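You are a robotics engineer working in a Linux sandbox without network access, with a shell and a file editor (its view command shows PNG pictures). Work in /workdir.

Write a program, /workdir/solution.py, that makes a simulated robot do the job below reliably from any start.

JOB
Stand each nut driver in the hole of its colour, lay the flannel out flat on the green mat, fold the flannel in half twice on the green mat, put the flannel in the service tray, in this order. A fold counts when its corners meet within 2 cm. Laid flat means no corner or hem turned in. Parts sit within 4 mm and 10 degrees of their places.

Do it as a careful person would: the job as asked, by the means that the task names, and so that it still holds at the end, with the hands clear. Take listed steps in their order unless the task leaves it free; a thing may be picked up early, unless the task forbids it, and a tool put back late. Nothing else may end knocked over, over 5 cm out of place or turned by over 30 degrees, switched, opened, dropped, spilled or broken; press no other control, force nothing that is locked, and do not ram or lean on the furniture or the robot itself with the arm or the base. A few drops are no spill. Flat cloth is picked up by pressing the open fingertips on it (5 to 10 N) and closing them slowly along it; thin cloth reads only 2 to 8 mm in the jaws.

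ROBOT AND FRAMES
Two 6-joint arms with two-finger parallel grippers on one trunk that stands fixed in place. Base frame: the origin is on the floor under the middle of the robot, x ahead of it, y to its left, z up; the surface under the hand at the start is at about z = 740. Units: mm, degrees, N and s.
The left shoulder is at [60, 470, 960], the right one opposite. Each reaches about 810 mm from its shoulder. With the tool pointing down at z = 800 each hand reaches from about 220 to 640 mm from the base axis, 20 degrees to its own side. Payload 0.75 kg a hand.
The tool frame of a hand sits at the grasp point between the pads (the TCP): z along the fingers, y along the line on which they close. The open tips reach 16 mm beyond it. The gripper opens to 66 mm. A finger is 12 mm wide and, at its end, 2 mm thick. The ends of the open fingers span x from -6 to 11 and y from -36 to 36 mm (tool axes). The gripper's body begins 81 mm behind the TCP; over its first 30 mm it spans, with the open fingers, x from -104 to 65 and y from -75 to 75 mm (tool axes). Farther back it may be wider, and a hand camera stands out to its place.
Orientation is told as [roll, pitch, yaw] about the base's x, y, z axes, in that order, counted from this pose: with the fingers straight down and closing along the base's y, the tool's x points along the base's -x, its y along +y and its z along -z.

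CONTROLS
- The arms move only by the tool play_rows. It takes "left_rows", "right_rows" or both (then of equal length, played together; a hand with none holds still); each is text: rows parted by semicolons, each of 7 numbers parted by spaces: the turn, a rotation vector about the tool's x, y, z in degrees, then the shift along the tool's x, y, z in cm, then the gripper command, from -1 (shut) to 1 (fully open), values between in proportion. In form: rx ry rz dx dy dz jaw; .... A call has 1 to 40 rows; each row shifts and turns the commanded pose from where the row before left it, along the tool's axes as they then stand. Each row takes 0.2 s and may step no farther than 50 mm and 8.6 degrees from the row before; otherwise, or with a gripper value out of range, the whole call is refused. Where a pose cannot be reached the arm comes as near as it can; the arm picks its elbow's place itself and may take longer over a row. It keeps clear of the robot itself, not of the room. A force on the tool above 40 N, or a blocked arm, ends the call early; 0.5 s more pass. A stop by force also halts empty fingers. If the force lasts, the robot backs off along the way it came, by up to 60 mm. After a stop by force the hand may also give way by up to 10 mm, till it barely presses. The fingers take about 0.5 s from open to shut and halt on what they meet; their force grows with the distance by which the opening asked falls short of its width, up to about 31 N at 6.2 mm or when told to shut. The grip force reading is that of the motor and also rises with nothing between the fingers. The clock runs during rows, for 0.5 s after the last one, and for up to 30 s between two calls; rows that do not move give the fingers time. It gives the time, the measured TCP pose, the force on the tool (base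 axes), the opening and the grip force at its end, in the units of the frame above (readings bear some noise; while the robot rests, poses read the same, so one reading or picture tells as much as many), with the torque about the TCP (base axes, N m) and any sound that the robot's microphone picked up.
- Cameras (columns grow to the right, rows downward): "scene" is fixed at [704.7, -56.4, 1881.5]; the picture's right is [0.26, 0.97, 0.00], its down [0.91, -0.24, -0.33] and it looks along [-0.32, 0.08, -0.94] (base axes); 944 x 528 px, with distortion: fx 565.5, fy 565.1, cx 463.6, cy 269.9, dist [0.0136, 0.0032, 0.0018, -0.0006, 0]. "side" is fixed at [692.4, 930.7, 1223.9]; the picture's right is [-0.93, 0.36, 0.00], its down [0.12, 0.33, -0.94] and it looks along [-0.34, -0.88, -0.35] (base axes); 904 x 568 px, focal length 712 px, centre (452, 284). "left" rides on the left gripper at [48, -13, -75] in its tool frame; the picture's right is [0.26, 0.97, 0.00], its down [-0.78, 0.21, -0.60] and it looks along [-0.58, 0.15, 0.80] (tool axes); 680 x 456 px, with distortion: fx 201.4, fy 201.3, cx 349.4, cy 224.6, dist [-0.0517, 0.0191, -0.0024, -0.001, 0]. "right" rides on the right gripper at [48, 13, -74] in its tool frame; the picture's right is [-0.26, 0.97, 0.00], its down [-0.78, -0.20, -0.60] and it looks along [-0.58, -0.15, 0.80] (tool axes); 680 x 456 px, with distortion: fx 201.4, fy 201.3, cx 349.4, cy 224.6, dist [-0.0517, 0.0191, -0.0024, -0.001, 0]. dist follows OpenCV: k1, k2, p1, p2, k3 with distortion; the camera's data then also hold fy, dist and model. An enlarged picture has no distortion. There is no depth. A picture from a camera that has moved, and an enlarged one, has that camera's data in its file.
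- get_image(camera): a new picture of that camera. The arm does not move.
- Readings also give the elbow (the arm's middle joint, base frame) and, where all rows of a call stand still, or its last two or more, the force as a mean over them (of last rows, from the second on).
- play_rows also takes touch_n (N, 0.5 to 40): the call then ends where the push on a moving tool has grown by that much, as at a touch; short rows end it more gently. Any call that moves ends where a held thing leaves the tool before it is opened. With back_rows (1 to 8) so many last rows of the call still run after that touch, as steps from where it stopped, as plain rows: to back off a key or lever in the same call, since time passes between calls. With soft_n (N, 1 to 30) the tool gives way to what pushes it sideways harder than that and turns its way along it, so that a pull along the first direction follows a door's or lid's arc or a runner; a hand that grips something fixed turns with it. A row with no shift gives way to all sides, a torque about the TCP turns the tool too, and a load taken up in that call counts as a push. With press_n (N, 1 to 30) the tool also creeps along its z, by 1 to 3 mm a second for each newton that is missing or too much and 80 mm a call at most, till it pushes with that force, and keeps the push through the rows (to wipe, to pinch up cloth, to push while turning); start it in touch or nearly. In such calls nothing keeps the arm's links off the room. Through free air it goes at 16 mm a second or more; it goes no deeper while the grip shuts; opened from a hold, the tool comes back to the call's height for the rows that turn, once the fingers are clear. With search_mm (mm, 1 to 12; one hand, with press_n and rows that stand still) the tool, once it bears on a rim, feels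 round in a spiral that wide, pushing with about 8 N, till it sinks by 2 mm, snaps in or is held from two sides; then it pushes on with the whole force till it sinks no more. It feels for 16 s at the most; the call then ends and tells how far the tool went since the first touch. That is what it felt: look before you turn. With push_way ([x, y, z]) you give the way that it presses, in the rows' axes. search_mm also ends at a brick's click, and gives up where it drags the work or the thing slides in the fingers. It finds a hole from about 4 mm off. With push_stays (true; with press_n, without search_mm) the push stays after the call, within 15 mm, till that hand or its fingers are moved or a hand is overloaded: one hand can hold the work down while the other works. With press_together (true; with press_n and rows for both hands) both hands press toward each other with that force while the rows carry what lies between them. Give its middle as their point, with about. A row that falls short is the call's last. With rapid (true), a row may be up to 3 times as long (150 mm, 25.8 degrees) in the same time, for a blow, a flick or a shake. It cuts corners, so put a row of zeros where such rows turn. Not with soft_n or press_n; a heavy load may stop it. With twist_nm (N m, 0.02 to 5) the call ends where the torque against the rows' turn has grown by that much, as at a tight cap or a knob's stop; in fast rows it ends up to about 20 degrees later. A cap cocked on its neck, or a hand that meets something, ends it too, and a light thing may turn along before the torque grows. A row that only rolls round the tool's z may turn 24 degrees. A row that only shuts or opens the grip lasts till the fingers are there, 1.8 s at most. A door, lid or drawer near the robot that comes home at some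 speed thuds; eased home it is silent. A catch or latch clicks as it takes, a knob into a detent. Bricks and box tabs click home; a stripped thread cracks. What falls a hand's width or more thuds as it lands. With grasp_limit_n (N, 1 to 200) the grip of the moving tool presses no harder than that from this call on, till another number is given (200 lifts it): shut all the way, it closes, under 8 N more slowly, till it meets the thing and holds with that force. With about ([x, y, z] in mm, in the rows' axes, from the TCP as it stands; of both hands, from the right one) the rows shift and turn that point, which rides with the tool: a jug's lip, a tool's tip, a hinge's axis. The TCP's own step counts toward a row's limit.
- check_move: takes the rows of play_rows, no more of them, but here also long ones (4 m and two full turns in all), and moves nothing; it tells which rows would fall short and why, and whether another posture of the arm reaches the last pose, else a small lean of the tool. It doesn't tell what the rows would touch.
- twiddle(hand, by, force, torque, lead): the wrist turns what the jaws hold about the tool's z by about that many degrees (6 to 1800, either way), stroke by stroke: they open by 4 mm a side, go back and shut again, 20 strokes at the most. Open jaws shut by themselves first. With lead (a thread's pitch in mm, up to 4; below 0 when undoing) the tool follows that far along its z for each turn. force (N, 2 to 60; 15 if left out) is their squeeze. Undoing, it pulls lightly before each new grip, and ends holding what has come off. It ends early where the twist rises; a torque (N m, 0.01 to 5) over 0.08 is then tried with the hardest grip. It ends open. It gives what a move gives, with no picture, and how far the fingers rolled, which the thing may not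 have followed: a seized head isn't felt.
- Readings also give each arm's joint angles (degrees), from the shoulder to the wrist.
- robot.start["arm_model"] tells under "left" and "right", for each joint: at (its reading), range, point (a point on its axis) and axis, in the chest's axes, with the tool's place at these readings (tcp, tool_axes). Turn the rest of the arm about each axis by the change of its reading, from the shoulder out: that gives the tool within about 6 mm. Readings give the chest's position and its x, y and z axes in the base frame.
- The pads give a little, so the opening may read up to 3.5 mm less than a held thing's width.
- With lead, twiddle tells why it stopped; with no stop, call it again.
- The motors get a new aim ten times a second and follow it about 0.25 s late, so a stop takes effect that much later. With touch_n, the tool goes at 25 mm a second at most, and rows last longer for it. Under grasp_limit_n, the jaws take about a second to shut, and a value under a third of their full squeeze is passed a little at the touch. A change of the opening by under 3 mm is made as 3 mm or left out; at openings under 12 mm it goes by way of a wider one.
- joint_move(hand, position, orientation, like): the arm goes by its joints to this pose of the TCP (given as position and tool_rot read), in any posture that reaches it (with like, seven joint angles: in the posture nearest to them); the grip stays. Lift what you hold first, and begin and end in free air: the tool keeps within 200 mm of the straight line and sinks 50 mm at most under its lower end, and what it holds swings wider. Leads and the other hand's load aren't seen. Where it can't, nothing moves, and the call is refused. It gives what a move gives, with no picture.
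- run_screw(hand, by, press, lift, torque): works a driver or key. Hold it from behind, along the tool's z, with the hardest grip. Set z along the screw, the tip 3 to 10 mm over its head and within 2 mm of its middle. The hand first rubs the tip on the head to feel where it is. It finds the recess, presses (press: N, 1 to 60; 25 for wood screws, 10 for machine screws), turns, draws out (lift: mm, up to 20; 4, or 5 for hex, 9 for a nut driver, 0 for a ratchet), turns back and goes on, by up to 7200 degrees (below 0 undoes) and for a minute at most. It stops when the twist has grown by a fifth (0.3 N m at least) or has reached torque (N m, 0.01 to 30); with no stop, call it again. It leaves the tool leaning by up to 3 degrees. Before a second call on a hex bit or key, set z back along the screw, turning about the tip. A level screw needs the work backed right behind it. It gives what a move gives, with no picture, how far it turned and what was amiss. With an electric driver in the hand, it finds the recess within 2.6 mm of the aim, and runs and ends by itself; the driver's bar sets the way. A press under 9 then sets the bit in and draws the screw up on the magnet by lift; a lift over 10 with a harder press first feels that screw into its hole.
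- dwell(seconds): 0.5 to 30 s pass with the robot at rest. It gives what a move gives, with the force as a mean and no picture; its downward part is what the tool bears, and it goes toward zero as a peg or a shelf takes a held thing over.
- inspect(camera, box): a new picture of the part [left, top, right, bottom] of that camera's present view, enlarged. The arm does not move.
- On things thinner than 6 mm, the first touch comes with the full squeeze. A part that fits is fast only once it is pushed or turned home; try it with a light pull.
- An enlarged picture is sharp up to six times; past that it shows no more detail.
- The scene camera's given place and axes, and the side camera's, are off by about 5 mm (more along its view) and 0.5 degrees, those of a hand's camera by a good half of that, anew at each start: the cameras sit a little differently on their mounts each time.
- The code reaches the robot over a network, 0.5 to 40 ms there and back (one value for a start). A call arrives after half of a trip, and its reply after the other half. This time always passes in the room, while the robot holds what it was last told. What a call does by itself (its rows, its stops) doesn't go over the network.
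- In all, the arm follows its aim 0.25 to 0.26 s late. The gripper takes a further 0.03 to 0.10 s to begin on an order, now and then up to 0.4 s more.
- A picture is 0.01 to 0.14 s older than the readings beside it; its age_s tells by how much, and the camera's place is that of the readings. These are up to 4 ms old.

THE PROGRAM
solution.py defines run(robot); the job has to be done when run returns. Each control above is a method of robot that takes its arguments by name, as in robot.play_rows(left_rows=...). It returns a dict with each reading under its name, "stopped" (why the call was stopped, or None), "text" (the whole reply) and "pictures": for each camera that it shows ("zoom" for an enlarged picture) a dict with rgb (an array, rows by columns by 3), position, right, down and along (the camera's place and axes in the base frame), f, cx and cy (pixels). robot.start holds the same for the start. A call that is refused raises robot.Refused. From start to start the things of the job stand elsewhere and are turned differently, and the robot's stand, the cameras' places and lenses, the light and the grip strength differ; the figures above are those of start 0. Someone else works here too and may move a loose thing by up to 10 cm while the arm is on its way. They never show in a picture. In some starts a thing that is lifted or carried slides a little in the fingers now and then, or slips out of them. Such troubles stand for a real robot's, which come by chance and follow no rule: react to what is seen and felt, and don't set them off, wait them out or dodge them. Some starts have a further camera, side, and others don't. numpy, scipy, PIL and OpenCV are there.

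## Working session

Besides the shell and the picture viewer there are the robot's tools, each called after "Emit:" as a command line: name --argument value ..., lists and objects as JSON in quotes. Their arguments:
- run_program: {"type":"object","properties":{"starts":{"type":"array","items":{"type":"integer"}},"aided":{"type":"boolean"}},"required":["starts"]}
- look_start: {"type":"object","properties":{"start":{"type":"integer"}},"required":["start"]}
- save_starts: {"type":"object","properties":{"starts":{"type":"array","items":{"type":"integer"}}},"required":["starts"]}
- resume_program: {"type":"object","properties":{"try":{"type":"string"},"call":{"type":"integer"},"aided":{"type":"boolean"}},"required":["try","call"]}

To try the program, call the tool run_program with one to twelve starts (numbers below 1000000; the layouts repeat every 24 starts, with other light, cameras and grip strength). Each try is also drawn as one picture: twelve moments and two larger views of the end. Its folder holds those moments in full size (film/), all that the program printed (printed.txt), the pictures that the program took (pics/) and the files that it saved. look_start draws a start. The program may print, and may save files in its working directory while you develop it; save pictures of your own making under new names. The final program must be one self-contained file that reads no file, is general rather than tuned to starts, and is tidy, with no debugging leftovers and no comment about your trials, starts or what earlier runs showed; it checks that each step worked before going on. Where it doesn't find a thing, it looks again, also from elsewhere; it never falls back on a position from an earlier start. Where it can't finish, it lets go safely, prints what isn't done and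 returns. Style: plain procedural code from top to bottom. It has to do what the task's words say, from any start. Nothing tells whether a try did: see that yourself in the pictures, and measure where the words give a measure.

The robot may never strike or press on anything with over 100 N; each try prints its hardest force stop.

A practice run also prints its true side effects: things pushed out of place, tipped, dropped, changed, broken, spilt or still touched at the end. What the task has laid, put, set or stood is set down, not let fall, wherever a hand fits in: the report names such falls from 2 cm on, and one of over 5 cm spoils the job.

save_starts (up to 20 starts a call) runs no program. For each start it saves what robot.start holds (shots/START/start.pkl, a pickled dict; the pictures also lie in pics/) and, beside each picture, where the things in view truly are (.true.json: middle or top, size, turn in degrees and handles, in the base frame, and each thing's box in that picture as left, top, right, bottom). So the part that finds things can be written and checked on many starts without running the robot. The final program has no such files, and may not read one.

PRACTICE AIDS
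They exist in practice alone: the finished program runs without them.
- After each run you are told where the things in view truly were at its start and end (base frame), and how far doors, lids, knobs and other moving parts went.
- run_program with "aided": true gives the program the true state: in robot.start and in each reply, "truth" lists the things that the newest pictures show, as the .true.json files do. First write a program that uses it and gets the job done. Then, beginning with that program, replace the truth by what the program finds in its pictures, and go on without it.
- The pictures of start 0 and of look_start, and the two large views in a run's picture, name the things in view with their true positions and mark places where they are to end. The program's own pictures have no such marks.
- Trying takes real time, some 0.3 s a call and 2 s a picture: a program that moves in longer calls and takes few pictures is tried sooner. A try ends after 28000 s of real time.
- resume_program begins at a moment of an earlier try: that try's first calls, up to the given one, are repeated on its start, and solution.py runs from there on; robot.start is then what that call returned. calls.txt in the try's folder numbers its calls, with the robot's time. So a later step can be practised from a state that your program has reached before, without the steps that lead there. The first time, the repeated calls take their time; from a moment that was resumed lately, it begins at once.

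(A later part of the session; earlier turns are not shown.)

```bash
cd /workdir; cat src/h_cloth_sight.py
```

```text
# ---------------------------------------------------------------- seeing the flannel

LONG_SIDE, SHORT_SIDE, HEM, CLOTH_CELL = 392.0, 335.0, 17.0, 1.5


def cloth_in(camera, centre, half, z):
    """The flannel in a top view: its mask, its outline and where its red stripes are, or None."""
    view, places, valid = top_view(camera, centre, half, z, CLOTH_CELL)
    warmth = (view[..., 0] - view[..., 2]) / (view.sum(-1) + 20)
    on_mat = within(S.mat, (-MAT_HALF, MAT_HALF), places, -4)
    in_tray = within(S.tray, TRAY_OUTSIDE, places, 12)
    yellow = (view[..., 1] - view[..., 2]) / (view.sum(-1) + 20)
    sure = valid & (warmth > 0.18) & (yellow > 0.15)
    if sure.sum() < 500:
        return None
    usual, usual_yellow = np.median(warmth[sure]), np.median(yellow[sure])
    stripes = (warmth > 0.9 * usual) & (tint(view)[..., 0] > np.median(tint(view)[sure, 0]) + 0.28)
    mask = np.where(on_mat, warmth > 0.45 * usual, (yellow > 0.68 * usual_yellow) & (warmth > 0.7 * usual)
                    | stripes & ~in_tray) & valid
    mask = cv2.morphologyEx(mask.astype(np.uint8), cv2.MORPH_OPEN, np.ones((3, 3), np.uint8))
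    mask = cv2.morphologyEx(mask, cv2.MORPH_CLOSE, cv2.getStructuringElement(cv2.MORPH_ELLIPSE, (7, 7)))
    contour = max(cv2.findContours(mask, cv2.RETR_EXTERNAL, cv2.CHAIN_APPROX_NONE)[0], key=cv2.contourArea, default=None)
    if contour is None or cv2.contourArea(contour) * CLOTH_CELL ** 2 < 6000:
        return None
    mask = cv2.drawContours(np.zeros_like(mask), [contour], 0, 1, -1)
    outline = ndimage.gaussian_filter1d(places[contour[:, 0, 1], contour[:, 0, 0]], 1.0, 0, mode="wrap")
    ground = (mask == 0) & ((view[..., 1] > 1.12 * view[..., 0]) | (warmth > 0.06) & ~on_mat)
    cloth = SimpleNamespace(view=view, ground=ground, centre=centre, origin=places[0, 0], mask=mask.astype(np.float32), outline=evenly(outline, 2.0),
                            depth=cv2.distanceTransform(mask, cv2.DIST_L2, 5) * CLOTH_CELL - CLOTH_CELL / 2,
                            stripes=(stripes & (mask > 0)).astype(np.float32),
                            share=mask.sum() * CLOTH_CELL ** 2 / (LONG_SIDE * SHORT_SIDE), middle=places[mask > 0].mean(0))
    cloth.corners = sharp_corners(cloth)
    return cloth


def value_at(cloth, layer, places):
    places = np.asarray(places, float)
    cells = ((places[..., :2] - cloth.origin) / CLOTH_CELL)[..., ::-1]
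    return sample(layer, cells.reshape(-1, 1, 2)).reshape(places.shape[:-1])


def evenly(outline, step):
    """A closed outline with its points evenly spaced, going anticlockwise."""
    closed = np.vstack([outline, outline[:1]])
    if np.sum(closed[:-1, 0] * closed[1:, 1] - closed[1:, 0] * closed[:-1, 1]) < 0:
        closed = closed[::-1]
    run = np.r_[0, np.cumsum(length(np.diff(closed, axis=0)))]
    return np.stack([np.interp(np.arange(0, run[-1], step), run, closed[:, i]) for i in (0, 1)], -1)


def sharp_corners(cloth):
    """The points of the outline that jut out, each matched with the looks of a true corner."""
    outline = cloth.outline
    ahead, behind = (unit(np.roll(outline, shift, 0) - outline) for shift in (-12, 12))
    angles = np.degrees(np.arctan2(ahead[:, 0] * behind[:, 1] - ahead[:, 1] * behind[:, 0], np.sum(ahead * behind, 1))) % 360
    peaks = np.flatnonzero((angles == ndimage.minimum_filter1d(angles, 17, mode="wrap")) & (angles < 145))
    return [match_corner(cloth, outline[i], heading(ahead[i]) + angles[i] / 2, angles[i]) for i in peaks]


def match_corner(cloth, place, inward, angle):
    """Fit two square edges, with a stripe beside the short one; `long` is the long one's heading."""
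    steps = np.arange(4.0, 35.0, 5.0)
    row = lambda offset: np.stack([np.full(len(steps), offset), steps], -1)
    inside, outside = (np.vstack([row(offset), row(offset)[:, ::-1]]) for offset in (3.0, -3.0))
    places = place + np.stack(np.mgrid[-6:7:1.5, -6:7:1.5], -1).reshape(-1, 1, 2)
    best = SimpleNamespace(place=place, inward=inward, angle=angle, long=inward, likeness=0.0)
    for turn in np.arange(-20, 21, 4):
        for side in (-1, 1):
            axes = np.array([direction(inward + turn + 45 * side), direction(inward + turn - 45 * side)])
            seen = lambda layer, points: value_at(cloth, layer, places + points @ axes).mean(1)
            stripe = np.max([seen(cloth.stripes, row(offset)) for offset in HEM + np.array([-3, 0, 3])], 0)
            likeness = (seen(cloth.mask, inside) * (1 - seen(cloth.mask, outside))) ** 2 * (0.3 + 0.7 * stripe)
            if likeness.max() > max(best.likeness, 0.2):
                fitted = places[likeness > likeness.max() - 0.02, 0].mean(0)
                best = SimpleNamespace(place=fitted, inward=inward + turn, angle=angle, long=inward + turn + 45 * side,
                                       likeness=likeness.max())
    return best


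def near_grips(cloth):
    """For each hand, the outermost spot where the side that faces the robot runs straight across the stripes."""
    slopes = np.gradient(ndimage.gaussian_filter(cloth.stripes, 1.5))
    along = S.mat[2] - 90 + wrap(np.angle(np.sum((slopes[0] + 1j * slopes[1]) ** 2), True) / 2 - S.mat[2] + 90, 180)
    chords = np.roll(cloth.outline, -7, 0) - cloth.outline
    before, after = np.roll(unit(chords), 7, 0), unit(chords)
    local = to_frame(np.array([0, 0, along]), cloth.outline)
    allowed = np.full(len(local), 24.0)
    for corner in cloth.corners:
        if corner.likeness > 0.6 and abs(wrap(corner.long - along, 180)) < 40:
            allowed[length(cloth.outline - corner.place) < 24] = 42.0
    straight = np.minimum(before @ direction(along), after @ direction(along)) > np.cos(np.radians(allowed))
    if abs(wrap(along - S.mat[2] + 90)) > 40 or straight.sum() < 80:
        return {}
    spots = np.flatnonzero(straight & (np.abs(local[:, 1] - np.median(local[straight, 1])) < 20 + allowed))
    grips = {}
    for hand, sign, inset in zip(HANDS, (-1, 1), (4, 7)):
        i = (spots[np.argmax(sign * local[spots, 0])] - sign * inset) % len(local)
        inner = cloth.outline[(i - 18 * sign) % len(local)]
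        beyond = np.max(sign * (local[local[:, 1] < local[i, 1] + 70, 0] - local[i, 0]))
        grips[hand] = SimpleNamespace(place=cloth.outline[i], index=i, beyond=beyond,
                                      inward=wrap(heading(sign * (cloth.outline[i] - inner)) + 90))
    return grips


def side_is_straight(cloth, grips):
    """Whether the flannel lies broad, and its outline runs fairly straight from one grip to the other."""
    left, right = grips["left"], grips["right"]
    arc = np.roll(cloth.outline, -left.index, 0)[:(right.index - left.index) % len(cloth.outline) + 1]
    chord = right.place - left.place
    return cloth.share > 0.42 and length(chord) > 235 and np.abs((arc - left.place) @ across(unit(chord))).max() < 28


def sides_of(corners):
    return length(np.roll(corners, -1, 0) - corners)


def outermost(cloth, way):
    """The corner of the outline that lies farthest along a heading."""
    place = cloth.outline[np.argmax(cloth.outline @ direction(way))]
    seen = min(cloth.corners, key=lambda corner: length(corner.place - place), default=None)
    return seen.place if seen and seen.likeness > 0.6 and length(seen.place - place) < 6 else place


def four_corners(cloth):
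    """The corners of an oblong outline, anticlockwise from the one nearest the mat's near left."""
    sides = np.roll(cloth.outline, -10, 0) - cloth.outline
    turn = np.angle(np.sum(np.exp(4j * (np.arctan2(sides[:, 1], sides[:, 0]) - np.radians(S.mat[2])))), True) / 4
    return np.array([outermost(cloth, S.mat[2] + turn + way) for way in (135, 225, 315, 45)])


def lies_flat(cloth):
    """Whether the flannel lies on the mat with a long edge toward the robot, and no corner or hem turned in."""
    corners = four_corners(cloth)
    lack = np.tile([LONG_SIDE, SHORT_SIDE], 2) - sides_of(corners)
    dent = max(cv2.pointPolygonTest(corners.astype(np.float32), tuple(point), True) for point in cloth.outline)
    likeness = [max((each.likeness for each in cloth.corners if length(each.place - corner) < 6), default=0) for corner in corners]
    log("flat?", lack, "dent %.1f" % dent, np.array(likeness) * 10, "share %.3f" % cloth.share, "off %.0f" % (np.abs(to_frame(S.mat, corners)) - MAT_HALF).max())  # DEV
    return min(likeness) > 0.55 and lack.max() < 20 and dent < 16 and cloth.share > 0.98 and \
        within(S.mat, (-MAT_HALF, MAT_HALF), corners, 8).all()


def cloth_on_table(middle=None):
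    """The flannel as seen from above, in a field round the mat or round another middle."""
    middle = S.mat[:2] if middle is None else middle
    return cloth_in(take_close_up("scene", mat_corners(90) + at_height(middle - S.mat[:2], 0)), middle, MAT_HALF + 130, TABLE_Z + 3)


def look_at_cloth(hands=HANDS, middle=None):
    """Move these hands out of the way and look at the flannel from above."""
    park(hands, mat_corners(10) if middle is None else np.vstack([mat_corners(10), tray_corners()]))
    cloth = cloth_on_table(middle)
    describe(cloth)  # DEV
    if cloth is None:
        raise Trouble("the flannel is not to be seen")
    return cloth


def lies_as_before(cloth):
    """Whether no part of the flannel has come on to ground that was bare."""
    now = cloth_on_table(cloth.centre)
    bare = ndimage.binary_erosion(cloth.ground, iterations=5)
    if now is not None and np.sum(now.mask[bare]) * CLOTH_CELL ** 2 >= 900: log("MOVED", np.sum(now.mask[bare]) * CLOTH_CELL ** 2)  # DEV
    return now is not None and np.sum(now.mask[bare]) * CLOTH_CELL ** 2 < 900
```

```bash
cd /workdir; cat src/j_cloth_moves.py
```

```text
# ---------------------------------------------------------------- handling the flannel

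PINCH_OPENING, SWEEP_OPENING, HANDS_APART = 38.0, 44.0, 235.0


class Mishap(Trouble):
    """The flannel was missed or lost, and has to be looked at afresh."""


def reaching(hand, place, twist, least=0):
    """The posture at a place with the fingers leaning outward no more than is needed, or None."""
    for lean in range(least, 100, 2):
        axes = tool_axes(bearing(hand, place), lean) @ about_z(-twist)
        for q in postures(hand, place, axes, TIP, 1):
            if q[2] > 36 and abs(q[3]) < 90:
                return q
    return None


def reach_at(hand, height):
    """How far from its shoulder a hand can carry the flannel at a height above the mat."""
    for radius in range(min(810, int(700 + height)), 500, -5):
        if reaching(hand, at_height(SHOULDER[hand][:2] + [radius, 0], TABLE_Z + height), 0) is not None:
            break
    return radius - 5.0


def yaw_of(hand):
    """Where the hand would face if its lean away from the shoulder were taken out."""
    place, axes = aimed_at(hand)
    side = at_height(across(direction(bearing(hand, place))), 0)
    return bearing(hand, place) + np.degrees(np.arctan2(side @ -axes[:, 0], side @ axes[:, 1]))


def holds_cloth(hand):
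    return 0.7 < width(hand) < 25


def carry(paths):
    """Follow paths with the flannel. The fingers hardly feel it, so only the next look tells whether it was lost."""
    for _ in range(4):
        stopped = follow(paths)
        if not stopped or all(np.abs(path[-1] - S.reading[hand]).max() < 4 for hand, path in paths.items()):
            return
        if "left the tool" not in stopped:
            break
        done = np.argmin(sum(length(np.array(path) - S.reading[hand]) for hand, path in paths.items()))
        paths = {hand: path[done + 1:] or path[-1:] for hand, path in paths.items()}
        for hand in paths:
            anchor(hand)
    raise Mishap(stopped)


def glide(stations, yaws=None, step=26.0):
    """Carry the flannel through stations, each with a place for every hand, leaning as the reach needs."""
    routes = {hand: np.array([aimed_at(hand)[0]] + [station[hand] for station in stations]) for hand in stations[0]}
    run = np.r_[0, np.cumsum(np.max([length(np.diff(places, axis=0)) for places in routes.values()], 0) + 1e-6)]
    first = {hand: yaw_of(hand) for hand in routes}
    spin = {hand: wrap(yaws[hand] - first[hand]) if yaws else 0.0 for hand in routes}
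    count = int(max(run[-1] / step, *(abs(angle) / 7 for angle in spin.values()))) + 1
    paths = {}
    for hand, places in routes.items():
        q, paths[hand] = S.goal[hand], []
        for share in np.arange(1, count + 1) / count:
            place = np.array([np.interp(share * run[-1], run, places[:, i]) for i in range(3)])
            twist = np.clip(first[hand] + share * spin[hand] - bearing(hand, place), -150, 150)
            ideal, axes = reaching(hand, place, twist), tool_pose(hand, q)[1]
            turn = np.zeros(3) if ideal is None else turn_of(axes.T @ tool_pose(hand, ideal)[1])
            q = solve_near(hand, place, axes @ turned(turn * min(1.0, 14.0 / (length(turn) + 1e-9))), q)
            paths[hand].append(q)
    carry(paths)


def above_mat(place, height):
    return at_height(place, TABLE_Z + height)


def abreast(left, span, height, way=None):
    """A station with the left hand over a place and the right hand a span from it, by default along the mat."""
    way = S.mat[2] - 90 if way is None else way
    return {"left": above_mat(left, height), "right": above_mat(left[:2] + span * direction(way), height)}


def span_of(where=now_at):
    return length(where("left")[0] - where("right")[0])


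def hang_up(left, height, yaws):
    """Raise the flannel that both hands hold, till it hangs between them along the mat."""
    start, gap = aimed_at("left")[0], aimed_at("right")[0] - aimed_at("left")[0]
    span, way = max(length(gap) - 20, HANDS_APART), heading(gap)
    glide([abreast(start[:2] + share ** 2 * (left - start[:2]), span, 60 + np.sqrt(share) * (height - 60),
                   way + share * wrap(S.mat[2] - 90 - way)) for share in (0.1, 0.3, 0.5, 0.75, 1)], yaws)


def stretch():
    """Part the hands till the flannel holds them back; returns the span at which it is just straight."""
    left = aimed_at("left")[0]
    slack = np.clip(span_of(aimed_at) - span_of(), -4, 4)
    while span_of(aimed_at) - span_of() < slack + 8:
        if span_of() > LONG_SIDE + 45:
            raise Mishap("the flannel does not hang between the hands")
        glide([abreast(left, span_of(aimed_at) + 13, left[2] - TABLE_Z)])
    log("SPAN", span_of()); snap()  # DEV
    return span_of()


def tipped(axes, toward, angle):
    """These axes, turned so that the fingertips point more toward a heading."""
    return turned(angle * at_height(direction(toward - 90), 0)) @ axes


def low_pose(hand, spots, yaw, toward=0.0, tilt=0.0, ground=TABLE_Z, least=0):
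    """The least lean with which the fingertips can touch the ground at these spots, or None."""
    outward = 1 if abs(wrap(yaw - bearing(hand, spots[0]))) <= 90 else -1
    for lean in range(least, 50, 4):
        axes = tipped(tool_axes(yaw, outward * lean), toward, tilt)
        options = [[q for q in postures(hand, at_height(spot, ground - 6), axes, TIP, 1)
                    if q[2] > 34 and abs(q[3]) < 100 and headroom(hand, q, ground=TABLE_Z - 20) > 0] for spot in spots]
        if all(options):
            return SimpleNamespace(hand=hand, spot=spots[0], yaw=yaw, lean=lean, axes=axes, posture=options[0][0])
    return None


def facing(hand, place, line_heading):
    """Of the two ways along a line, the one that leads away from the shoulder."""
    return bearing(hand, place) + wrap(line_heading - bearing(hand, place), 180)


def plan_pinch(hand, cloth, target, shun=()):
    """Where and how both fingers can press on the cloth nearest to a target; None if out of reach."""
    grid = target + np.stack(np.mgrid[-60:61:2, -60:61:2], -1).reshape(-1, 2)
    grid = grid[within(S.mat, (-MAT_HALF, MAT_HALF), grid, -3)]
    feet = np.array([[x, y] for x in (-5, 5) for y in (-PINCH_OPENING / 2 - 1.5, PINCH_OPENING / 2 + 1.5)])
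    plans = []
    for turn in np.arange(-90, 90, 7.5) if len(grid) else []:
        yaw = bearing(hand, target) + turn
        cramped = value_at(cloth, cloth.depth, grid[:, None] + from_frame(np.array([0, 0, yaw]), feet)).min(1) < 4
        plan = not cramped.all() and low_pose(hand, [grid[np.argmin(length(grid - target) + 1000 * cramped)]], yaw)
        if plan and arms_apart(hand, plan.posture) > 38:
            plan.cost = length(plan.spot - target) + 0.25 * plan.lean + 0.04 * abs(turn)
            plan.cost += sum(max(0.0, 20 - 0.5 * abs(wrap(yaw - failed, 180))) for failed in shun)
            plans.append(plan)
    return min(plans, key=lambda plan: plan.cost, default=None)


def plan_sweep(hand, edge, inward, yaw=None, least=0, tilt=5.0, opening=SWEEP_OPENING):
    """How one finger, on the mat before an edge, can sweep all layers up against the other; None if out of reach."""
    spots = [edge + inset * direction(inward) for inset in (opening / 2 - 6, opening - 6)]
    plan = low_pose(hand, spots, facing(hand, edge, inward + 90) if yaw is None else yaw, inward, tilt, least=least)
    if plan:
        plan.inward, plan.opening = inward, opening
    return plan


def hover(plans, cloth, opening, top):
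    """Bring the open fingers over their spots; returns whether the flannel still lies as it was seen."""
    for plan in plans:
        travel(plan.hand, line(plan.hand, plan.posture, above_mat(plan.spot, top + 20))[-1], opening, TABLE_Z + top + 80)
    settle([plan.hand for plan in plans], 2.0)
    return lies_as_before(cloth)


def close_on_cloth(plans, paths, openings, regrips=0):
    """Shut the fingers while they press on the mat and follow their paths, and lift them a little.

    The grip stays weak where the last bit of the order is left out; only opening a little cures that.
    """
    down = list(unit(sum(plan.axes.T @ -UP for plan in plans)))
    follow(paths, openings, press_n=7.0, push_way=down)
    for _ in range(regrips):
        weak = [hand for hand in paths if S.last[hand + "_grasp_force"] < 12 and width(hand) < 5]
        if weak:
            follow({hand: [S.goal[hand]] * 4 for hand in weak}, [10, 0, 0, 0], press_n=4.0, push_way=down)
    log("GRIP", [(plan.hand, int(plan.yaw), plan.lean, plan.spot, now_at(plan.hand)[0], width(plan.hand)) for plan in plans])  # DEV
    draw_off({hand: 38 * UP for hand in paths}, 9)
    for hand in paths:
        anchor(hand)
    log("HELD", "sweep" if hasattr(plans[0], "inward") else "pinch", [(width(hand), int(S.last[hand + "_grasp_force"])) for hand in paths])  # DEV


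def pinch(plan, cloth, top):
    """Pinch up a ridge of the top layer; returns whether that worked."""
    if not hover([plan], cloth, PINCH_OPENING, top):
        return False
    move(plan.hand, above_mat(plan.spot, 2), plan.axes, step=7)
    close_on_cloth([plan], {plan.hand: [S.goal[plan.hand]] * 8}, PINCH_OPENING * np.r_[1, np.linspace(1, 0, 6), 0])
    return holds_cloth(plan.hand)


def sweep(plans, cloth):
    """Take an edge, with all its layers, between the fingers; returns whether it lay where it was seen."""
    opening, paths = plans[0].opening, {}
    shares = np.r_[0, 0, np.linspace(0, 0.7, 8), 1, 1, 1, 1]
    if not hover(plans, cloth, opening, 20.0):
        return False
    follow({plan.hand: line(plan.hand, S.goal[plan.hand], above_mat(plan.spot, 4), count=6) for plan in plans})
    for plan in plans:
        q, paths[plan.hand] = S.goal[plan.hand], []
        for share in shares:
            place = above_mat(plan.spot + share * opening / 2 * direction(plan.inward), 4)
            q = solve_near(plan.hand, place, tipped(plan.axes, plan.inward, 6.0 * share ** 1.5), q)
            paths[plan.hand].append(q)
    close_on_cloth(plans, paths, opening * (1 - shares), 3)
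    return True


def draw_off(shifts, step):
    follow({hand: line(hand, S.goal[hand], aimed_at(hand)[0] + shift, step=step) for hand, shift in shifts.items()})


def slide(cloth, spots, shift, turn=0.0):
    """Press both fingertips on the flannel at the first spot in reach, slide it along the mat, and then turn it."""
    spots = np.array(spots)[value_at(cloth, cloth.depth, spots) > 42]
    plans = (low_pose(hand, [spot, spot + shift], bearing(hand, spot + shift) - turn / 2) for spot in spots for hand in HANDS[::-1])
    plan = next(filter(None, plans), None)
    log("slide", shift, turn, plan and (plan.hand, plan.spot, plan.lean))  # DEV
    if plan and hover([plan], cloth, FULLY_OPEN, 25.0):
        hand, end = plan.hand, above_mat(plan.spot + shift + 6 * unit(shift), 4)
        move(hand, above_mat(plan.spot, 4), step=7)
        path = [S.goal[hand]] * 3 + line(hand, S.goal[hand], end, step=8)
        for angle in np.linspace(0, turn, int(abs(turn) / 6) + 1)[1:]:
            path.append(solve_near(hand, end, about_z(angle) @ plan.axes, path[-1]))
        follow({hand: path}, press_n=3.0, push_way=list(plan.axes.T @ -UP))
        draw_off({hand: 60 * UP}, 12)


def let_go(hands):
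    """Open the fingers where they are and draw them up out of the cloth."""
    set_opening(hands, 30.0)
    draw_off({hand: 60 * UP for hand in hands}, 15)


def lead_edge(ends, way, height, tilt, least=0, hands=HANDS):
    """Lead a held edge to these places, the hands tipped forward along a heading as far as their reach allows."""
    poses = {}
    for hand, end in zip(hands, ends):
        yaw = yaw_of(hand) + wrap(way + 90 - yaw_of(hand), 180)
        options = (low_pose(hand, [end[:2]], yaw, way + 180, less, TABLE_Z + height + 2, least) for less in range(tilt, -41, -5))
        pose = next(filter(None, options), None)
        poses[hand] = (above_mat(end, height), pose.axes if pose else None)
        log("lead edge", hand, end, height, pose and pose.lean, pose and pose.axes[:, 2] * 10)  # DEV
    count = max(len(line(hand, S.goal[hand], *poses[hand], step=14)) for hand in hands)
    carry({hand: line(hand, S.goal[hand], *poses[hand], count=count) for hand in hands})


def leave_edge(hands=HANDS):
    """Open the fingers while they rise, so that the edge springs flat."""
    follow({hand: line(hand, S.goal[hand], aimed_at(hand)[0] + 12 * UP, count=5) for hand in hands}, [12, 24, 40, 56, 64])
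    draw_off({hand: 30 * UP for hand in hands}, 12)


def put_down():
    """After a mishap, lower whatever may still hang in the fingers on to the mat and let it go."""
    hands = [hand for hand in HANDS if S.opening[hand] == 0]
    spots = from_frame(S.mat, np.linspace([-40, 0], [-150, 190], 20))
    for _ in range(2):
        try:
            for hand in hands:
                anchor(hand)
            if hands and max(aimed_at(hand)[0][2] for hand in hands) > TABLE_Z + 70:
                spot = spots[np.argmax(distance_from(hands[0], spots) < 730)]
                if len(hands) == 2:
                    spot = from_frame(S.mat, np.maximum(to_frame(S.mat, spot), [-200, HANDS_APART / 2]))
                stations = (abreast(spot, HANDS_APART * (len(hands) - 1), height) for height in (300, 60))
                glide([{hand: station[hand] for hand in hands} for station in stations])
            break
        except Mishap:
            continue
    let_go(hands or HANDS)
```

```bash
cd /workdir; cat src/l_folding.py src/m_stowing.py; cat dev/m5.py; cat dev/mk.sh
```

```text
# ---------------------------------------------------------------- folding the flannel
# Each fold: the length of the edge that is carried over, the depth of the result, how far from the
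# corners the hands take hold, how far they lean apart, and how far the edge springs beyond the fingertips.

FIRST_FOLD = SimpleNamespace(size=LONG_SIDE, depth=161.0, insets=np.array([[24.0], [-24.0]]), lean=0, flap=28.0, grip=0.0)
SECOND_FOLD = SimpleNamespace(size=163.0, depth=188.0, insets=np.array([[28.0], [-18.0]]), lean=32, flap=22.0, grip=2.7)


def far_edge(way, size):
    """The left and the right corner of the edge that lies farthest along a heading."""
    cloth = cloth_on_table()
    describe(cloth)  # DEV
    corners = cloth and np.array([outermost(cloth, way + side) for side in (45, -45)])
    if cloth is None or abs(length(corners[1] - corners[0]) - size) > 22:
        raise Mishap("the far edge of the flannel is not to be seen")
    return corners


def draw_near(fold):
    """Raise the held edge over the near side of the mat till the far edge is in reach; returns that edge's corners."""
    held, wanted = np.array([aimed_at(hand)[0][:2] for hand in HANDS]), fold.depth - 192
    side = min(to_frame(S.mat, held[0])[1], 185.0)
    reached = lambda x, tilt: low_pose("left", [from_frame(S.mat, [x - fold.flap, side])], S.mat[2] - 90,
                                       S.mat[2] + 180, tilt, TABLE_Z + 20, fold.lean)
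    while side < 196 and not reached(wanted, 5):
        side += 4
    while wanted > fold.depth - 235 and not reached(wanted, -10):
        wanted -= 4
    ends = from_frame(S.mat, [max(-205, 205 - S.mat[0]), side] - np.array([[0, 0], [0, length(held[1] - held[0])]]))
    height = fold.depth - 22
    lead_edge((held + ends) / 2, S.mat[2], 0.6 * height, 0, fold.lean)
    for _ in range(4):
        lead_edge(ends, S.mat[2], height, 0, fold.lean)
        corners = far_edge(S.mat[2], fold.size)
        beyond = to_frame(S.mat, corners)[:, 0].min() - wanted
        log("beyond", beyond, height)  # DEV
        if beyond < 10:
            break
        height += beyond
    return corners


def depths_between(ends, way):
    """Beside each hand, how far it is from the fold to the far edge."""
    cloth, span = cloth_on_table(), length(ends[1] - ends[0])
    describe(cloth)  # DEV
    if cloth is None:
        raise Mishap("the flannel is not to be seen")
    along, aside = to_frame(np.r_[ends[0], way], cloth.outline).T
    lanes = [np.abs(aside - lane) < 8 for lane in (-min(span / 2, 110), min(span / 2, 110) - span)]
    return np.array([[np.ptp(along[lane]) if lane.any() else 0.0] for lane in lanes])


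def pat_down(corners, way, least):
    """Pat the flannel with both hands, step by step out to two corners, so that the creases of the grips lie flat."""
    ahead = direction(way)
    set_opening(HANDS, 0.0, 1)
    lead_edge(corners - 30 * ahead + [[9], [-9]] * direction(way - 90), way, 28, 0, least)
    settle(HANDS, 2.0)
    paths = {hand: [S.goal[hand]] for hand in HANDS}
    for hand, path in paths.items():
        start = aimed_at(hand)[0][:2]
        for forward in (0, 12, 23):
            for height in (16, 16, 8, 0, -4, -4, -4, 8, 16):
                path += line(hand, path[-1], above_mat(start + forward * ahead, height), count=1)
        path += line(hand, path[-1], above_mat(start + 23 * ahead, 70), count=4)
    follow(paths)


def take_near_edge(cloth, fold):
    """Take the edge that faces the robot by both its ends, the hands facing each other."""
    for _ in range(3):
        near_left, near_right, far_right, far_left = four_corners(cloth)
        way = heading(far_left + far_right - near_left - near_right)
        edges = [near_left, near_right] + fold.insets * unit(near_right - near_left)
        plans = [plan_sweep(hand, edge, way, way + turn, fold.lean) for hand, edge, turn in zip(HANDS, edges, (-90, 90))]
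        if not all(plans):
            break
        if sweep(plans, cloth):
            tipsnap(half=60)  # DEV
            return
        cloth = look_at_cloth()
    raise Mishap("the near edge could not be taken")


def fold_over(cloth, fold):
    """Carry the near edge over to the far one; returns how the flannel then lies."""
    take_near_edge(cloth, fold)
    corners = draw_near(fold)
    for short, height, tilt in ((fold.depth - 22, fold.depth - 32, 0), (90, 95, 0), (42, 52, 10), (10, 22, 20)):
        way = heading(corners[1] - corners[0]) + 90
        ends = corners + fold.insets * direction(way - 90) - fold.flap * direction(way)
        lead_edge(ends - short * direction(way), way, height, tilt, fold.lean)
        if short > 50:
            corners = far_edge(way, fold.size)
    S.end = ends, way, corners; save_state("above%d" % fold.depth); topsnap(corners.mean(0) - [90, 0], fold.size / 2 + 35)  # DEV
    more = 2 * (depths_between(ends, way) - fold.depth) - 10
    log("MORE", more.ravel(), "ends", ends.ravel(), "corners", corners.ravel())  # DEV
    lead_edge(ends + np.clip(more, -10, 10) * direction(way), way, 18, 20, fold.lean)
    tell("lowered")  # DEV
    leave_edge()
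    tell("released")  # DEV
    pat_down(corners, way, fold.lean)
    cloth = look_at_cloth()
    log("FOLDED", sides_of(four_corners(cloth))); topsnap(cloth.middle, fold.size / 2 + 35); tell("fold%d" % fold.depth); save_state("fold%d" % (1 + (fold is SECOND_FOLD)))  # DEV
    return cloth


def turn_strip(strip, pivot=75.0, lever=215.0):
    """Press on the once folded flannel with both hands, and swing its right end away from the robot."""
    near_left, near_right, far_right, far_left = four_corners(strip)
    way = heading(near_right + far_right - near_left - far_left)
    first = (near_left + far_left) / 2 + pivot * direction(way)
    last = from_frame(S.mat, [max(-183, 235 - S.mat[0]) + pivot, min(125, -40 - S.mat[1])])
    turn = wrap(S.mat[2] - way)
    while distance_from("right", last + lever * direction(way + turn)) > 700:
        turn -= 3
    log("turn", first, last, way, turn)  # DEV
    paths = {hand: [] for hand in HANDS}
    for share in np.linspace(0, 1, 28):
        spot = first + share * (last - first) + np.sin(np.pi * share) * 25 * direction(S.mat[2] - 35)
        places = spot, spot + (lever + 8 * min(1, 8 * share)) * direction(way + share * turn)
        for hand, place in zip(HANDS, places):
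            paths[hand].append(reaching(hand, above_mat(place, 2), 70 * (share - 0.5), 24))
    if any(q is None for path in paths.values() for q in path):
        raise Trouble("the strip is out of reach")
    for hand in HANDS:
        travel(hand, line(hand, paths[hand][0], tool_pose(hand, paths[hand][0], TIP)[0] + 30 * UP)[-1], 0.0, TABLE_Z + 100)
    settle(HANDS, 2.5)
    follow({hand: line(hand, S.goal[hand], *tool_pose(hand, paths[hand][0], TIP), count=4) for hand in HANDS})
    follow({hand: paths[hand][:1] * 3 + paths[hand] for hand in HANDS}, press_n=3.0)
    snap()  # DEV
    draw_off({hand: 60 * UP for hand in HANDS}, 12)
    strip = look_at_cloth()
    log("TURNED", to_frame(S.mat, four_corners(strip)).astype(int).tolist()); save_state("turned")  # DEV
    return strip




# ---------------------------------------------------------------- putting the flannel in the tray
# Picked up from the mat, the layers slide on each other. So the flannel is taken by its last fold only
# where that fold juts out and a finger can get under it: at the table's edge, and on the tray's wall.

TABLE_EDGE = -253.0  # in the mat's y
OVERHANG, BITE = 38.0, 26.0


def last_fold(packet):
    """The middle of the side that lies opposite the striped hems, and the heading from those hems to it."""
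    corners = four_corners(packet)
    middles = (corners + np.roll(corners, -1, 0)) / 2
    striped = []
    for side, middle in enumerate(middles):
        inward = unit(middles[side - 2] - middle)
        band = middle + np.arange(-60, 61, 4)[:, None, None] * across(inward) + np.arange(12, 45, 2)[:, None] * inward
        striped.append(value_at(packet, packet.stripes, band).max(1).mean())
    side = np.argmax(striped)
    log("striped", np.array(striped) * 10)  # DEV
    return middles[side - 2], heading(middles[side - 2] - middles[side])


def take_fold(hand, fold, way, low, level, tilt):
    """Bring one finger up under a fold that juts out along a heading, and shut the other on it."""
    axes = tipped(tool_axes(S.mat[2] + wrap(way + 90 - S.mat[2], 180)), way + 180, tilt)
    toe = lambda opening: TIP + [0, -np.sign(axes[2, 1]) * opening / 2, 0]
    place = lambda inset, height: above_mat(fold - inset * direction(way), height)
    options = [q for q in postures(hand, place(-15, low), axes, toe(FULLY_OPEN), 1) if q[4] > 0]
    if not options:
        raise Trouble("the folded flannel is out of reach")
    travel(hand, options[0], FULLY_OPEN, TABLE_Z + 130)
    settle([hand], 2.0, toe(FULLY_OPEN))
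    move(hand, place(BITE, low), axes, toe(FULLY_OPEN), step=10)
    tipsnap([hand], 60)  # DEV
    move(hand, place(BITE, level), axes, toe(FULLY_OPEN), step=7)
    tipsnap([hand], 60)  # DEV
    openings, path = np.r_[np.linspace(FULLY_OPEN, 16, 7), 0, 0, 0], [S.goal[hand]]
    for opening in openings:
        path.append(solve_near(hand, place(BITE, level + 6 - opening / 11), axes, path[-1], toe(opening)))
    follow({hand: path[1:]}, openings)
    log("HELD fold", width(hand), S.last[hand + "_grasp_force"]); rel_corners("held", way); tipsnap([hand], 60)  # DEV
    return holds_cloth(hand)


def draw_on_to_wall(fold, way):
    """With the right hand, draw the flannel round by its fold, and leave that on the tray's wall."""
    if not take_fold("right", fold, way, -22, 0, 62):
        return draw_off({"right": at_height(60 * direction(way), 0)}, 12)
    start = to_frame(S.mat, aimed_at("right")[0])
    move("right", above_mat(from_frame(S.mat, start + [0, 25]), 55), tool_axes(yaw_of("right")), step=10)
    rel_corners("upright", way); snap()  # DEV
    for x, y, turn in ((50, 25, 30), (100, 55, 65), (125, 115, 105), (115, 200, 150), (85, 300, 180)):
        glide([{"right": above_mat(from_frame(S.mat, start + [x, y]), 55)}], {"right": way + 90 + turn}, 18)
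        rel_corners("turn", way + turn); snap()  # DEV
    end = from_frame(S.tray, [-175, TRAY_INSIDE[0][1] + OVERHANG - BITE])
    glide([{"right": above_mat(end - 150 * direction(S.tray[2] + 90), 55)}, {"right": above_mat(end, 62)}], step=18)
    rel_corners("wall", way + 180); snap()  # DEV
    leave_edge(["right"])
    rel_corners("left on wall", way + 180); snap()  # DEV


def draw_into_tray(fold, way):
    """With the left hand, take the fold from the tray's wall, and draw the flannel on to the floor."""
    if not take_fold("left", fold, way, 16, 38, 58):
        return let_go(["left"])
    lane, way = np.mean(TRAY_INSIDE, 0)[0] - 4, S.tray[2] + 90
    for y, height, tilt in ((-70, 52, 45), (30, 50, 35), (65, 28, 30)):
        lead_edge([from_frame(S.tray, [lane, y])], way, height, tilt, hands=["left"])
        rel_corners("drag", way); snap()  # DEV
    leave_edge(["left"])


def stow_flannel():
    middle = S.mat[:2]
    for _ in range(10):
        packet = look_at_cloth(middle=middle)
        log("PACKET", sides_of(four_corners(packet))); save_state("packet%d" % S.count); snap()  # DEV
        if within(S.tray, TRAY_INSIDE, packet.outline, 3).all():
            return
        fold, way = last_fold(packet)
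        turn, goal = wrap(S.mat[2] - 90 - way), from_frame(S.mat, [max(-110, 320 - S.mat[0]), TABLE_EDGE - OVERHANG])
        log("FOLD AT", to_frame(S.mat, fold), way); rel_corners("look", way)  # DEV
        if within(S.tray, TRAY_INSIDE, fold, -10):
            draw_into_tray(fold, way)
        elif abs(turn) > 20:
            slide(packet, [packet.middle], goal + 170 * direction(S.mat[2] + 90) - packet.middle, 1.03 * turn)
        elif abs(to_frame(S.mat, fold)[1] - TABLE_EDGE + OVERHANG) > 7:
            slide(packet, [packet.middle], goal - fold, turn)
        else:
            draw_on_to_wall(fold, way)
            middle = from_frame(S.mat, [0, 200])
    raise Trouble("the folded flannel could not be brought into the tray")
def run(robot):
    begin(robot); survey(); save_state("surveyed")
    try:
        stand_drivers(); save_state("stood")
        S.limit = S.last["t"] + 420
        cloth = spread_flannel(); save_state("flat"); print("flat at", S.last["t"])
        strip = fold_over(cloth, FIRST_FOLD); pairs("fold1"); fold_over(turn_strip(strip), SECOND_FOLD); snap(); stow_flannel(); tell("end"); print("done")
    except Exception as e:
        import traceback; log(traceback.format_exc()); print("EXC", repr(e)[:100])
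#!/bin/bash
# mk.sh RUN STATE 'python body' : build a resume main
cd /workdir; python3 dev/res.py $1 $2
{ echo "def run(robot):"; echo "    load_state(robot, '/workdir/runs/$1/$2.pkl'); note(robot.start); S.limit = 1e9"; echo "    try:"; echo "$3" | sed 's/^/        /'; echo "    except Exception as e:"; echo "        import traceback; log(traceback.format_exc()); print('EXC', repr(e)[:100])"; } > dev/m_tmp.py
python3 dev/build.py dev/m_tmp.py
```

```bash
cd /workdir; cat src/k_spreading.py src/i_hanging_sight.py
```

```text
# ---------------------------------------------------------------- spreading the flannel
# Hung from a corner, the flannel has a stretch of its far hem level, next to the far end of a long edge.
# Stretched between these two, it hangs flat, with the other long edge free.

HANGING_Z = 1390.0
HANG = SHORT_SIDE - 24  # from the fingertips down to the free edge, held by a long edge
FLAP = 27.0  # how far a held edge lies beyond the fingertips when it is put down


def take_corner(cloth):
    """With the right hand, pinch the flannel where it looks most like a true corner."""
    failed = []
    for _ in range(5):
        plans = []
        for corner in cloth.corners + [SimpleNamespace(place=cloth.middle, likeness=-0.5)]:
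            plan = plan_pinch("right", cloth, corner.place, failed)
            if plan:
                plans.append((corner.likeness + length(corner.place - cloth.middle) / 800 - plan.cost / 100, plan))
        if not plans:
            break
        log("take worth %.2f cost %.0f" % (max(w for w, _ in plans), max(plans, key=lambda rated: rated[0])[1].cost))  # DEV
        plan = max(plans, key=lambda rated: rated[0])[1]
        if pinch(plan, cloth, 75.0 if cloth.share < 0.35 else 35.0):
            return
        let_go(["right"])
        cloth, failed = look_at_cloth(), failed + [plan.yaw]
    raise Mishap("the right hand could not pinch the flannel")


def hanging_spot():
    """A spot well inside the mat over which both hands can work."""
    local = np.stack(np.mgrid[-110:1:10, -110:201:10], -1).reshape(-1, 2)
    spots = from_frame(S.mat, local)
    return spots[np.argmin(distance_from("right", spots) + 3 * (distance_from("left", spots) - 720).clip(0)
                           + 2 * (330 - spots[:, 0]).clip(0) + (local - [-20, 0]) ** 2 @ [0.01, 0.004])]


def pointing(hand, place, lean, twist):
    """The posture at a place with the fingers leaning away from the shoulder, or None."""
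    options = postures(hand, place, tool_axes(bearing(hand, place), lean) @ about_z(-twist), TIP, 1)
    return next((q for q in options if abs(q[3]) < 90 and q[2] > 28), None)


def roll_to(hand, angle):
    """Turn the wrist's last joint, and let the flannel come to rest."""
    q = np.r_[S.goal[hand][:5], angle]
    carry({hand: list(np.linspace(S.goal[hand], q, int(abs(angle - S.goal[hand][5]) / 8) + 2)) + [q] * 4})


def sight_hem(stands, steepest):
    """Look from both stands of the left hand for the best spot on a level hem; None unless it is seen twice."""
    top, cameras, found = now_at("right")[0], [take_picture("left")], None
    facing = bearing("left", top)
    for _ in range(4):
        stands.reverse()
        follow({"left": line("left", S.goal["left"], *tool_pose("left", stands[0], TIP), step=20) + [stands[0]]})
        cameras.append(take_picture("left"))
        spots = [spot for spot in hem_spots(sorted(cameras[-2:], key=lambda camera: camera["position"][2]), top, facing)
                 if spot.slope < steepest and abs(spot.slant) < 35 and spot.contrast > 0.4 and 285 < spot.depth < 395]
        before, found = found, min(spots, key=lambda spot: spot.depth + spot.slope + 0.2 * abs(spot.slant), default=None)
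        if found is None:
            return None
        log("hem", found.place, "depth %.0f slope %.0f slant %.0f contrast %.1f" % (found.depth, found.slope, found.slant, found.contrast))  # DEV
        if before and min(length(spot.place - before.place) for spot in spots) < 5:
            return found
    return None


def grip_hem(spot):
    """From below, get the left hand's fingers round a hanging hem and shut them; returns whether they hold it."""
    forward = at_height(direction(bearing("left", spot.place)), 0)
    options = (pointing("left", spot.place + 8 * (forward + UP), lean, 90) for lean in range(135, 109, -5))
    q = next((q for q in options if q is not None), None)
    if q is None:
        return False
    place, axes = tool_pose("left", q, TIP)
    before = line("left", q, place - 65 * axes[:, 2])[-1]
    follow({"left": swing("left", S.goal["left"], before)}, 44.0)
    settle(["left"], 2.0)
    move("left", place, axes, step=14)
    set_opening(["left"], 0.0, 3)
    move("left", place - 45 * forward, step=14)
    log("HELD hem", holds_cloth("left"), width("left"), "lean %.0f" % np.degrees(np.arccos(-axes[2, 2]))); snap(); take_picture("left")  # DEV
    return holds_cloth("left")


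def catch_hem():
    """Hang the flannel from the right hand and turn it till the left hand can take its level hem."""
    spot = hanging_spot()
    top, facing = at_height(spot, HANGING_Z), bearing("left", spot)
    roll = 160.0 * np.sign(S.goal["right"][5])
    glide([{"right": above_mat(aimed_at("right")[0], 200)}, {"right": top}], {"right": bearing("right", spot) - 0.9 * roll})
    stands = [pointing("left", at_height(spot - 200 * direction(facing), HANGING_Z - depth), 97, 0) for depth in (400, 350)]
    travel("left", stands[0], FULLY_OPEN, 930)
    settle(["left"], 4.0)
    for turn, share in enumerate(np.r_[1:-1.1:-0.25, -0.6:1.1:0.4]):
        roll_to("right", share * roll)
        hem = sight_hem(stands, 12 if turn < 9 else 22)
        if hem and grip_hem(hem):
            return True
        if hem:
            move("left", aimed_at("left")[0] - at_height(50 * direction(facing), 30), opening=FULLY_OPEN)
            follow({"left": swing("left", S.goal["left"], stands[0])})
    snap()  # DEV
    return False


def trail_out():
    """Draw the flannel that hangs from the right hand along the mat, so that its lowest corner lies bare."""
    park(["left"], mat_corners(10))
    start, end = from_frame(S.mat, [[-20, 130], [-40, -170]])
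    start = end + unit(start - end) * min(300, 300 - (distance_from("right", start) - 640))
    glide([{"right": above_mat(start, 500)}, {"right": above_mat(0.8 * start + 0.2 * end, 420)}, {"right": above_mat(end, 130)}])
    let_go(["right"])


def farthest_left(height, side):
    """How far along the mat the left hand can carry the flannel at a height."""
    xs = np.arange(-200.0, 241.0, 4.0)
    reached = distance_from("left", from_frame(S.mat, np.c_[xs, np.full(len(xs), side)])) < reach_at("left", height)
    return xs[reached].max(initial=xs[0])


def home_corner():
    """Where on the mat the flannel's near left corner is to lie: the nearer the left shoulder, the farther the mat is."""
    far = distance_from("left", S.mat)
    return np.array([max(np.interp(far, [700, 860], [-168, -186]), 250 - S.mat[0]), np.interp(far, [720, 860], [196, 222])])


def lay_away(span, side, height=HANG + 14):
    """Lay the flannel that hangs roughly by a long edge down away from the robot, so that its free edge lies nearest."""
    start = max(230 - S.mat[0], -205)
    while farthest_left(110, side) < start + 225:
        side += 5
    run = min(290.0, farthest_left(110, side) - start)
    station = lambda x, height: abreast(from_frame(S.mat, [start + x, side]), span, height)
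    glide([station(10, height + 40), station(0, height)])
    set_opening(HANDS, 0.0, 4)
    glide([station(200, height - 100)], step=36)
    glide([station(run, 110)], step=18)
    let_go(HANDS)


def open_up(cloth):
    """Get a long edge of the flannel to lie on the near side of the mat."""
    take_corner(cloth)
    if not catch_hem():
        return trail_out()
    end = abreast(from_frame(S.mat, [-100, home_corner()[1] - 35]), 290, 390)
    halfway = {hand: (aimed_at(hand)[0] + end[hand]) / 2 for hand in HANDS}
    halfway["right"] += 60 * unit(halfway["right"] - halfway["left"])
    glide([halfway, end])
    span = stretch() - 6
    lay_away(span, home_corner()[1] - 18 + min(span - 382, 0), HANG - 11)


def plan_hem_grip(hand, grip):
    plans = (plan_sweep(hand, grip.place, grip.inward, tilt=tilt) for tilt in (5.0, 1.0))
    return to_frame(S.mat, grip.place)[0] > 9 - MAT_HALF[0] and next(filter(None, plans), None)


def take_near_side(cloth):
    """Slide the ends of the near side to where the hands can take them, and take them; returns the grips and their plans."""
    for _ in range(5):
        grips = near_grips(cloth)
        if not grips:
            break
        plans = [plan_hem_grip(hand, grips[hand]) for hand in HANDS]
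        if all(plans) and sweep(plans, cloth):
            return grips, plans
        if not all(plans):
            hand = HANDS[bool(plans[0])]
            place = to_frame(S.mat, grips[hand].place)
            goal = [max(280 - S.mat[0], -175), home_corner()[1] - grips[hand].beyond if hand == "left" else place[1]]
            inward = unit(cloth.middle - grips[hand].place)
            slide(cloth, grips[hand].place + np.arange(40, 200, 5)[:, None] * inward, from_frame(S.mat, goal) - grips[hand].place)
        cloth = look_at_cloth()
    raise Mishap("the near side of the flannel is out of reach")


def lift_edge(cloth):
    """Take the near side by its ends and stretch it in the air along the mat; returns the span, and where the left hand is."""
    grips, plans = take_near_side(cloth)
    side = home_corner()[1] - grips["left"].beyond
    hang_up(from_frame(S.mat, [-90, side]), HANG + 50, {plan.hand: S.mat[2] + plan.yaw - plan.inward for plan in plans})
    return stretch(), side


def fling(stroke):
    """Draw the hanging flannel back, swing it forward, and lower it just as its free edge has swung farthest."""
    course = [(share * stroke, 0) for share in [0.33, 0.78] + [1] * 10 + [0.5]] + [(0, 5), (0, 45), (25, 75), (50, 100)]
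    back = at_height(direction(S.mat[2] + 180), 0)
    carry({hand: [line(hand, S.goal[hand], aimed_at(hand)[0] + x * back - drop * UP)[-1] for x, drop in course] for hand in HANDS})


def lay_out(span, side):
    """Lay the flannel that hangs by a long edge flat toward the robot. Where the left arm is too short, it is swung out."""
    near = home_corner()[0] + FLAP
    station = lambda x, height: abreast(from_frame(S.mat, [x, side]), span, height)
    wanted = near + HANG + 25
    far = min(wanted, farthest_left(HANG + 10, side))
    glide([station(far, HANG + 30)])
    log("deficit", wanted - far)  # DEV
    if wanted - far > 12:
        fling(min(2.2 * (wanted - far), 95))
    else:
        glide([station(far - 5, HANG + 12), station(far - 45, HANG - 20)], step=18)
    glide([station(near + 55, 62)], step=18)
    lead_edge(station(near, 0).values(), S.mat[2] + 180, 19, 20)
    leave_edge()


def spread_flannel():
    """Get the flannel flat on the mat, a long edge toward the robot; returns how it lies."""
    layings = []
    for _ in range(30):
        cloth = look_at_cloth()
        save_state("round%d" % S.count)  # DEV
        if lies_flat(cloth):
            return cloth
        if S.last["t"] > getattr(S, "limit", 1e9): break  # DEV
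        try:
            grips = near_grips(cloth)
            log("GRIPS", [(g.place, int(g.inward), int(g.beyond)) for g in grips.values()], grips and side_is_straight(cloth, grips))  # DEV
            if len(layings) < 6 and grips and side_is_straight(cloth, grips):
                # A hem that is turned under comes out only when it hangs free, so the edges take turns.
                whole = length(grips["left"].place - grips["right"].place) > LONG_SIDE - 77
                layings.append(lay_out if whole and layings[-1:] != [lay_out] else lay_away)
                log("DO", layings[-1].__name__)  # DEV
                layings[-1](*lift_edge(cloth))
            else:
                layings = []
                log("DO open_up")  # DEV
                open_up(cloth)
        except Mishap as mishap:
            log("MISHAP", mishap)  # DEV
            put_down()
    raise Trouble("the flannel could not be laid flat")


# ---------------------------------------------------------------- seeing the hanging flannel

def upright_view(camera, top, facing):
    """The picture laid on an upright plane under a place: colours and places, indexed by depth and width."""
    depths, widths = np.arange(210.0, 470.0), np.arange(-130.0, 130.0)
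    places = top - depths[:, None, None] * UP + widths[:, None] * at_height(direction(facing - 90), 0)
    return cv2.GaussianBlur(sample(camera["rgb"].astype(np.float32), project(camera, places)), (0, 0), 1.5, sigmaY=0.8), places


def level_stripes(view):
    """Each red stripe that runs across a view between yellow cloth, as its row in every column or nan."""
    red, green, blue = np.moveaxis(view, -1, 0)
    hue = (green - blue) / np.maximum(red - blue, 0.3 * red + 3)
    beside = np.minimum(np.roll(hue, 9, 0), np.roll(hue, -9, 0))
    ridge = (beside - hue) * (beside > 0.5) * (red > blue + 8)
    labels, count = ndimage.label(ridge > 0.16)
    stripes = []
    for label in range(1, count + 1):
        weights = (ridge - 0.15) * (labels == label)
        thickness = (weights > 0).sum(0)
        rows = np.arange(len(view)) @ weights / (weights.sum(0) + 1e-9)
        rows[(thickness < 3) | (thickness > 14)] = np.nan
        if np.isfinite(rows).sum() >= 22:
            stripes.append(rows)
    return stripes


def hem_contrast(view, rows):
    """How sharply the picture changes a hem's width below a stripe, in each column."""
    below = np.nan_to_num(rows)[:, None] + np.arange(8, 42)
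    levels = np.log(sample(view, np.stack([np.broadcast_to(np.arange(len(rows))[:, None], below.shape), below], -1)) + 8)
    return np.abs(levels[:, 5:] - levels[:, :-5]).max((1, 2))


def crossing(origins, rays):
    """The points nearest to pairs of sight lines."""
    gap, cosine = origins[1] - origins[0], np.sum(rays[0] * rays[1], -1)
    return origins[0] + rays[0] * ((rays[0] @ gap - cosine * (rays[1] @ gap)) / (1 - cosine ** 2))[:, None]


def hem_spots(cameras, top, facing):
    """Spots on the stripe of a hem that hangs level before two cameras, one above the other."""
    views, places = zip(*(upright_view(camera, top, facing) for camera in cameras))
    eyes, others, spots = [camera["position"] for camera in cameras], level_stripes(views[1]), []
    for rows in level_stripes(views[0]):
        curves = []
        for other in others:
            shared = np.flatnonzero(np.isfinite(rows + other))
            overlap = len(shared) / np.sum(np.isfinite(rows) | np.isfinite(other))
            if len(shared) >= 22 and overlap > 0.4:
                rays = [unit(places[0][0, shared] - found[shared, None] * UP - eye) for found, eye in zip((rows, other), eyes)]
                curve = ndimage.gaussian_filter1d(crossing(eyes, rays), 2.0, 0, mode="nearest")
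                if np.median(length((curve - top)[:, :2])) < 125:
                    curves.append((overlap, shared, curve))
        if curves:
            _, shared, curve = max(curves, key=lambda match: match[0])
            contrast = hem_contrast(views[0], rows)[shared]
            for i in range(10, len(curve) - 10, 3):
                around = slice(max(0, i - 16), i + 17)
                way = unit(curve[around][-3:].mean(0) - curve[around][:3].mean(0))
                spots.append(SimpleNamespace(place=curve[i], depth=length(curve[i] - top), contrast=np.median(contrast[around]),
                                             slope=abs(np.degrees(np.arcsin(way @ unit(curve[i] - top)))),
                                             slant=wrap(heading(way) - facing + 90), margin=min(i, len(curve) - i)))
    return spots
```

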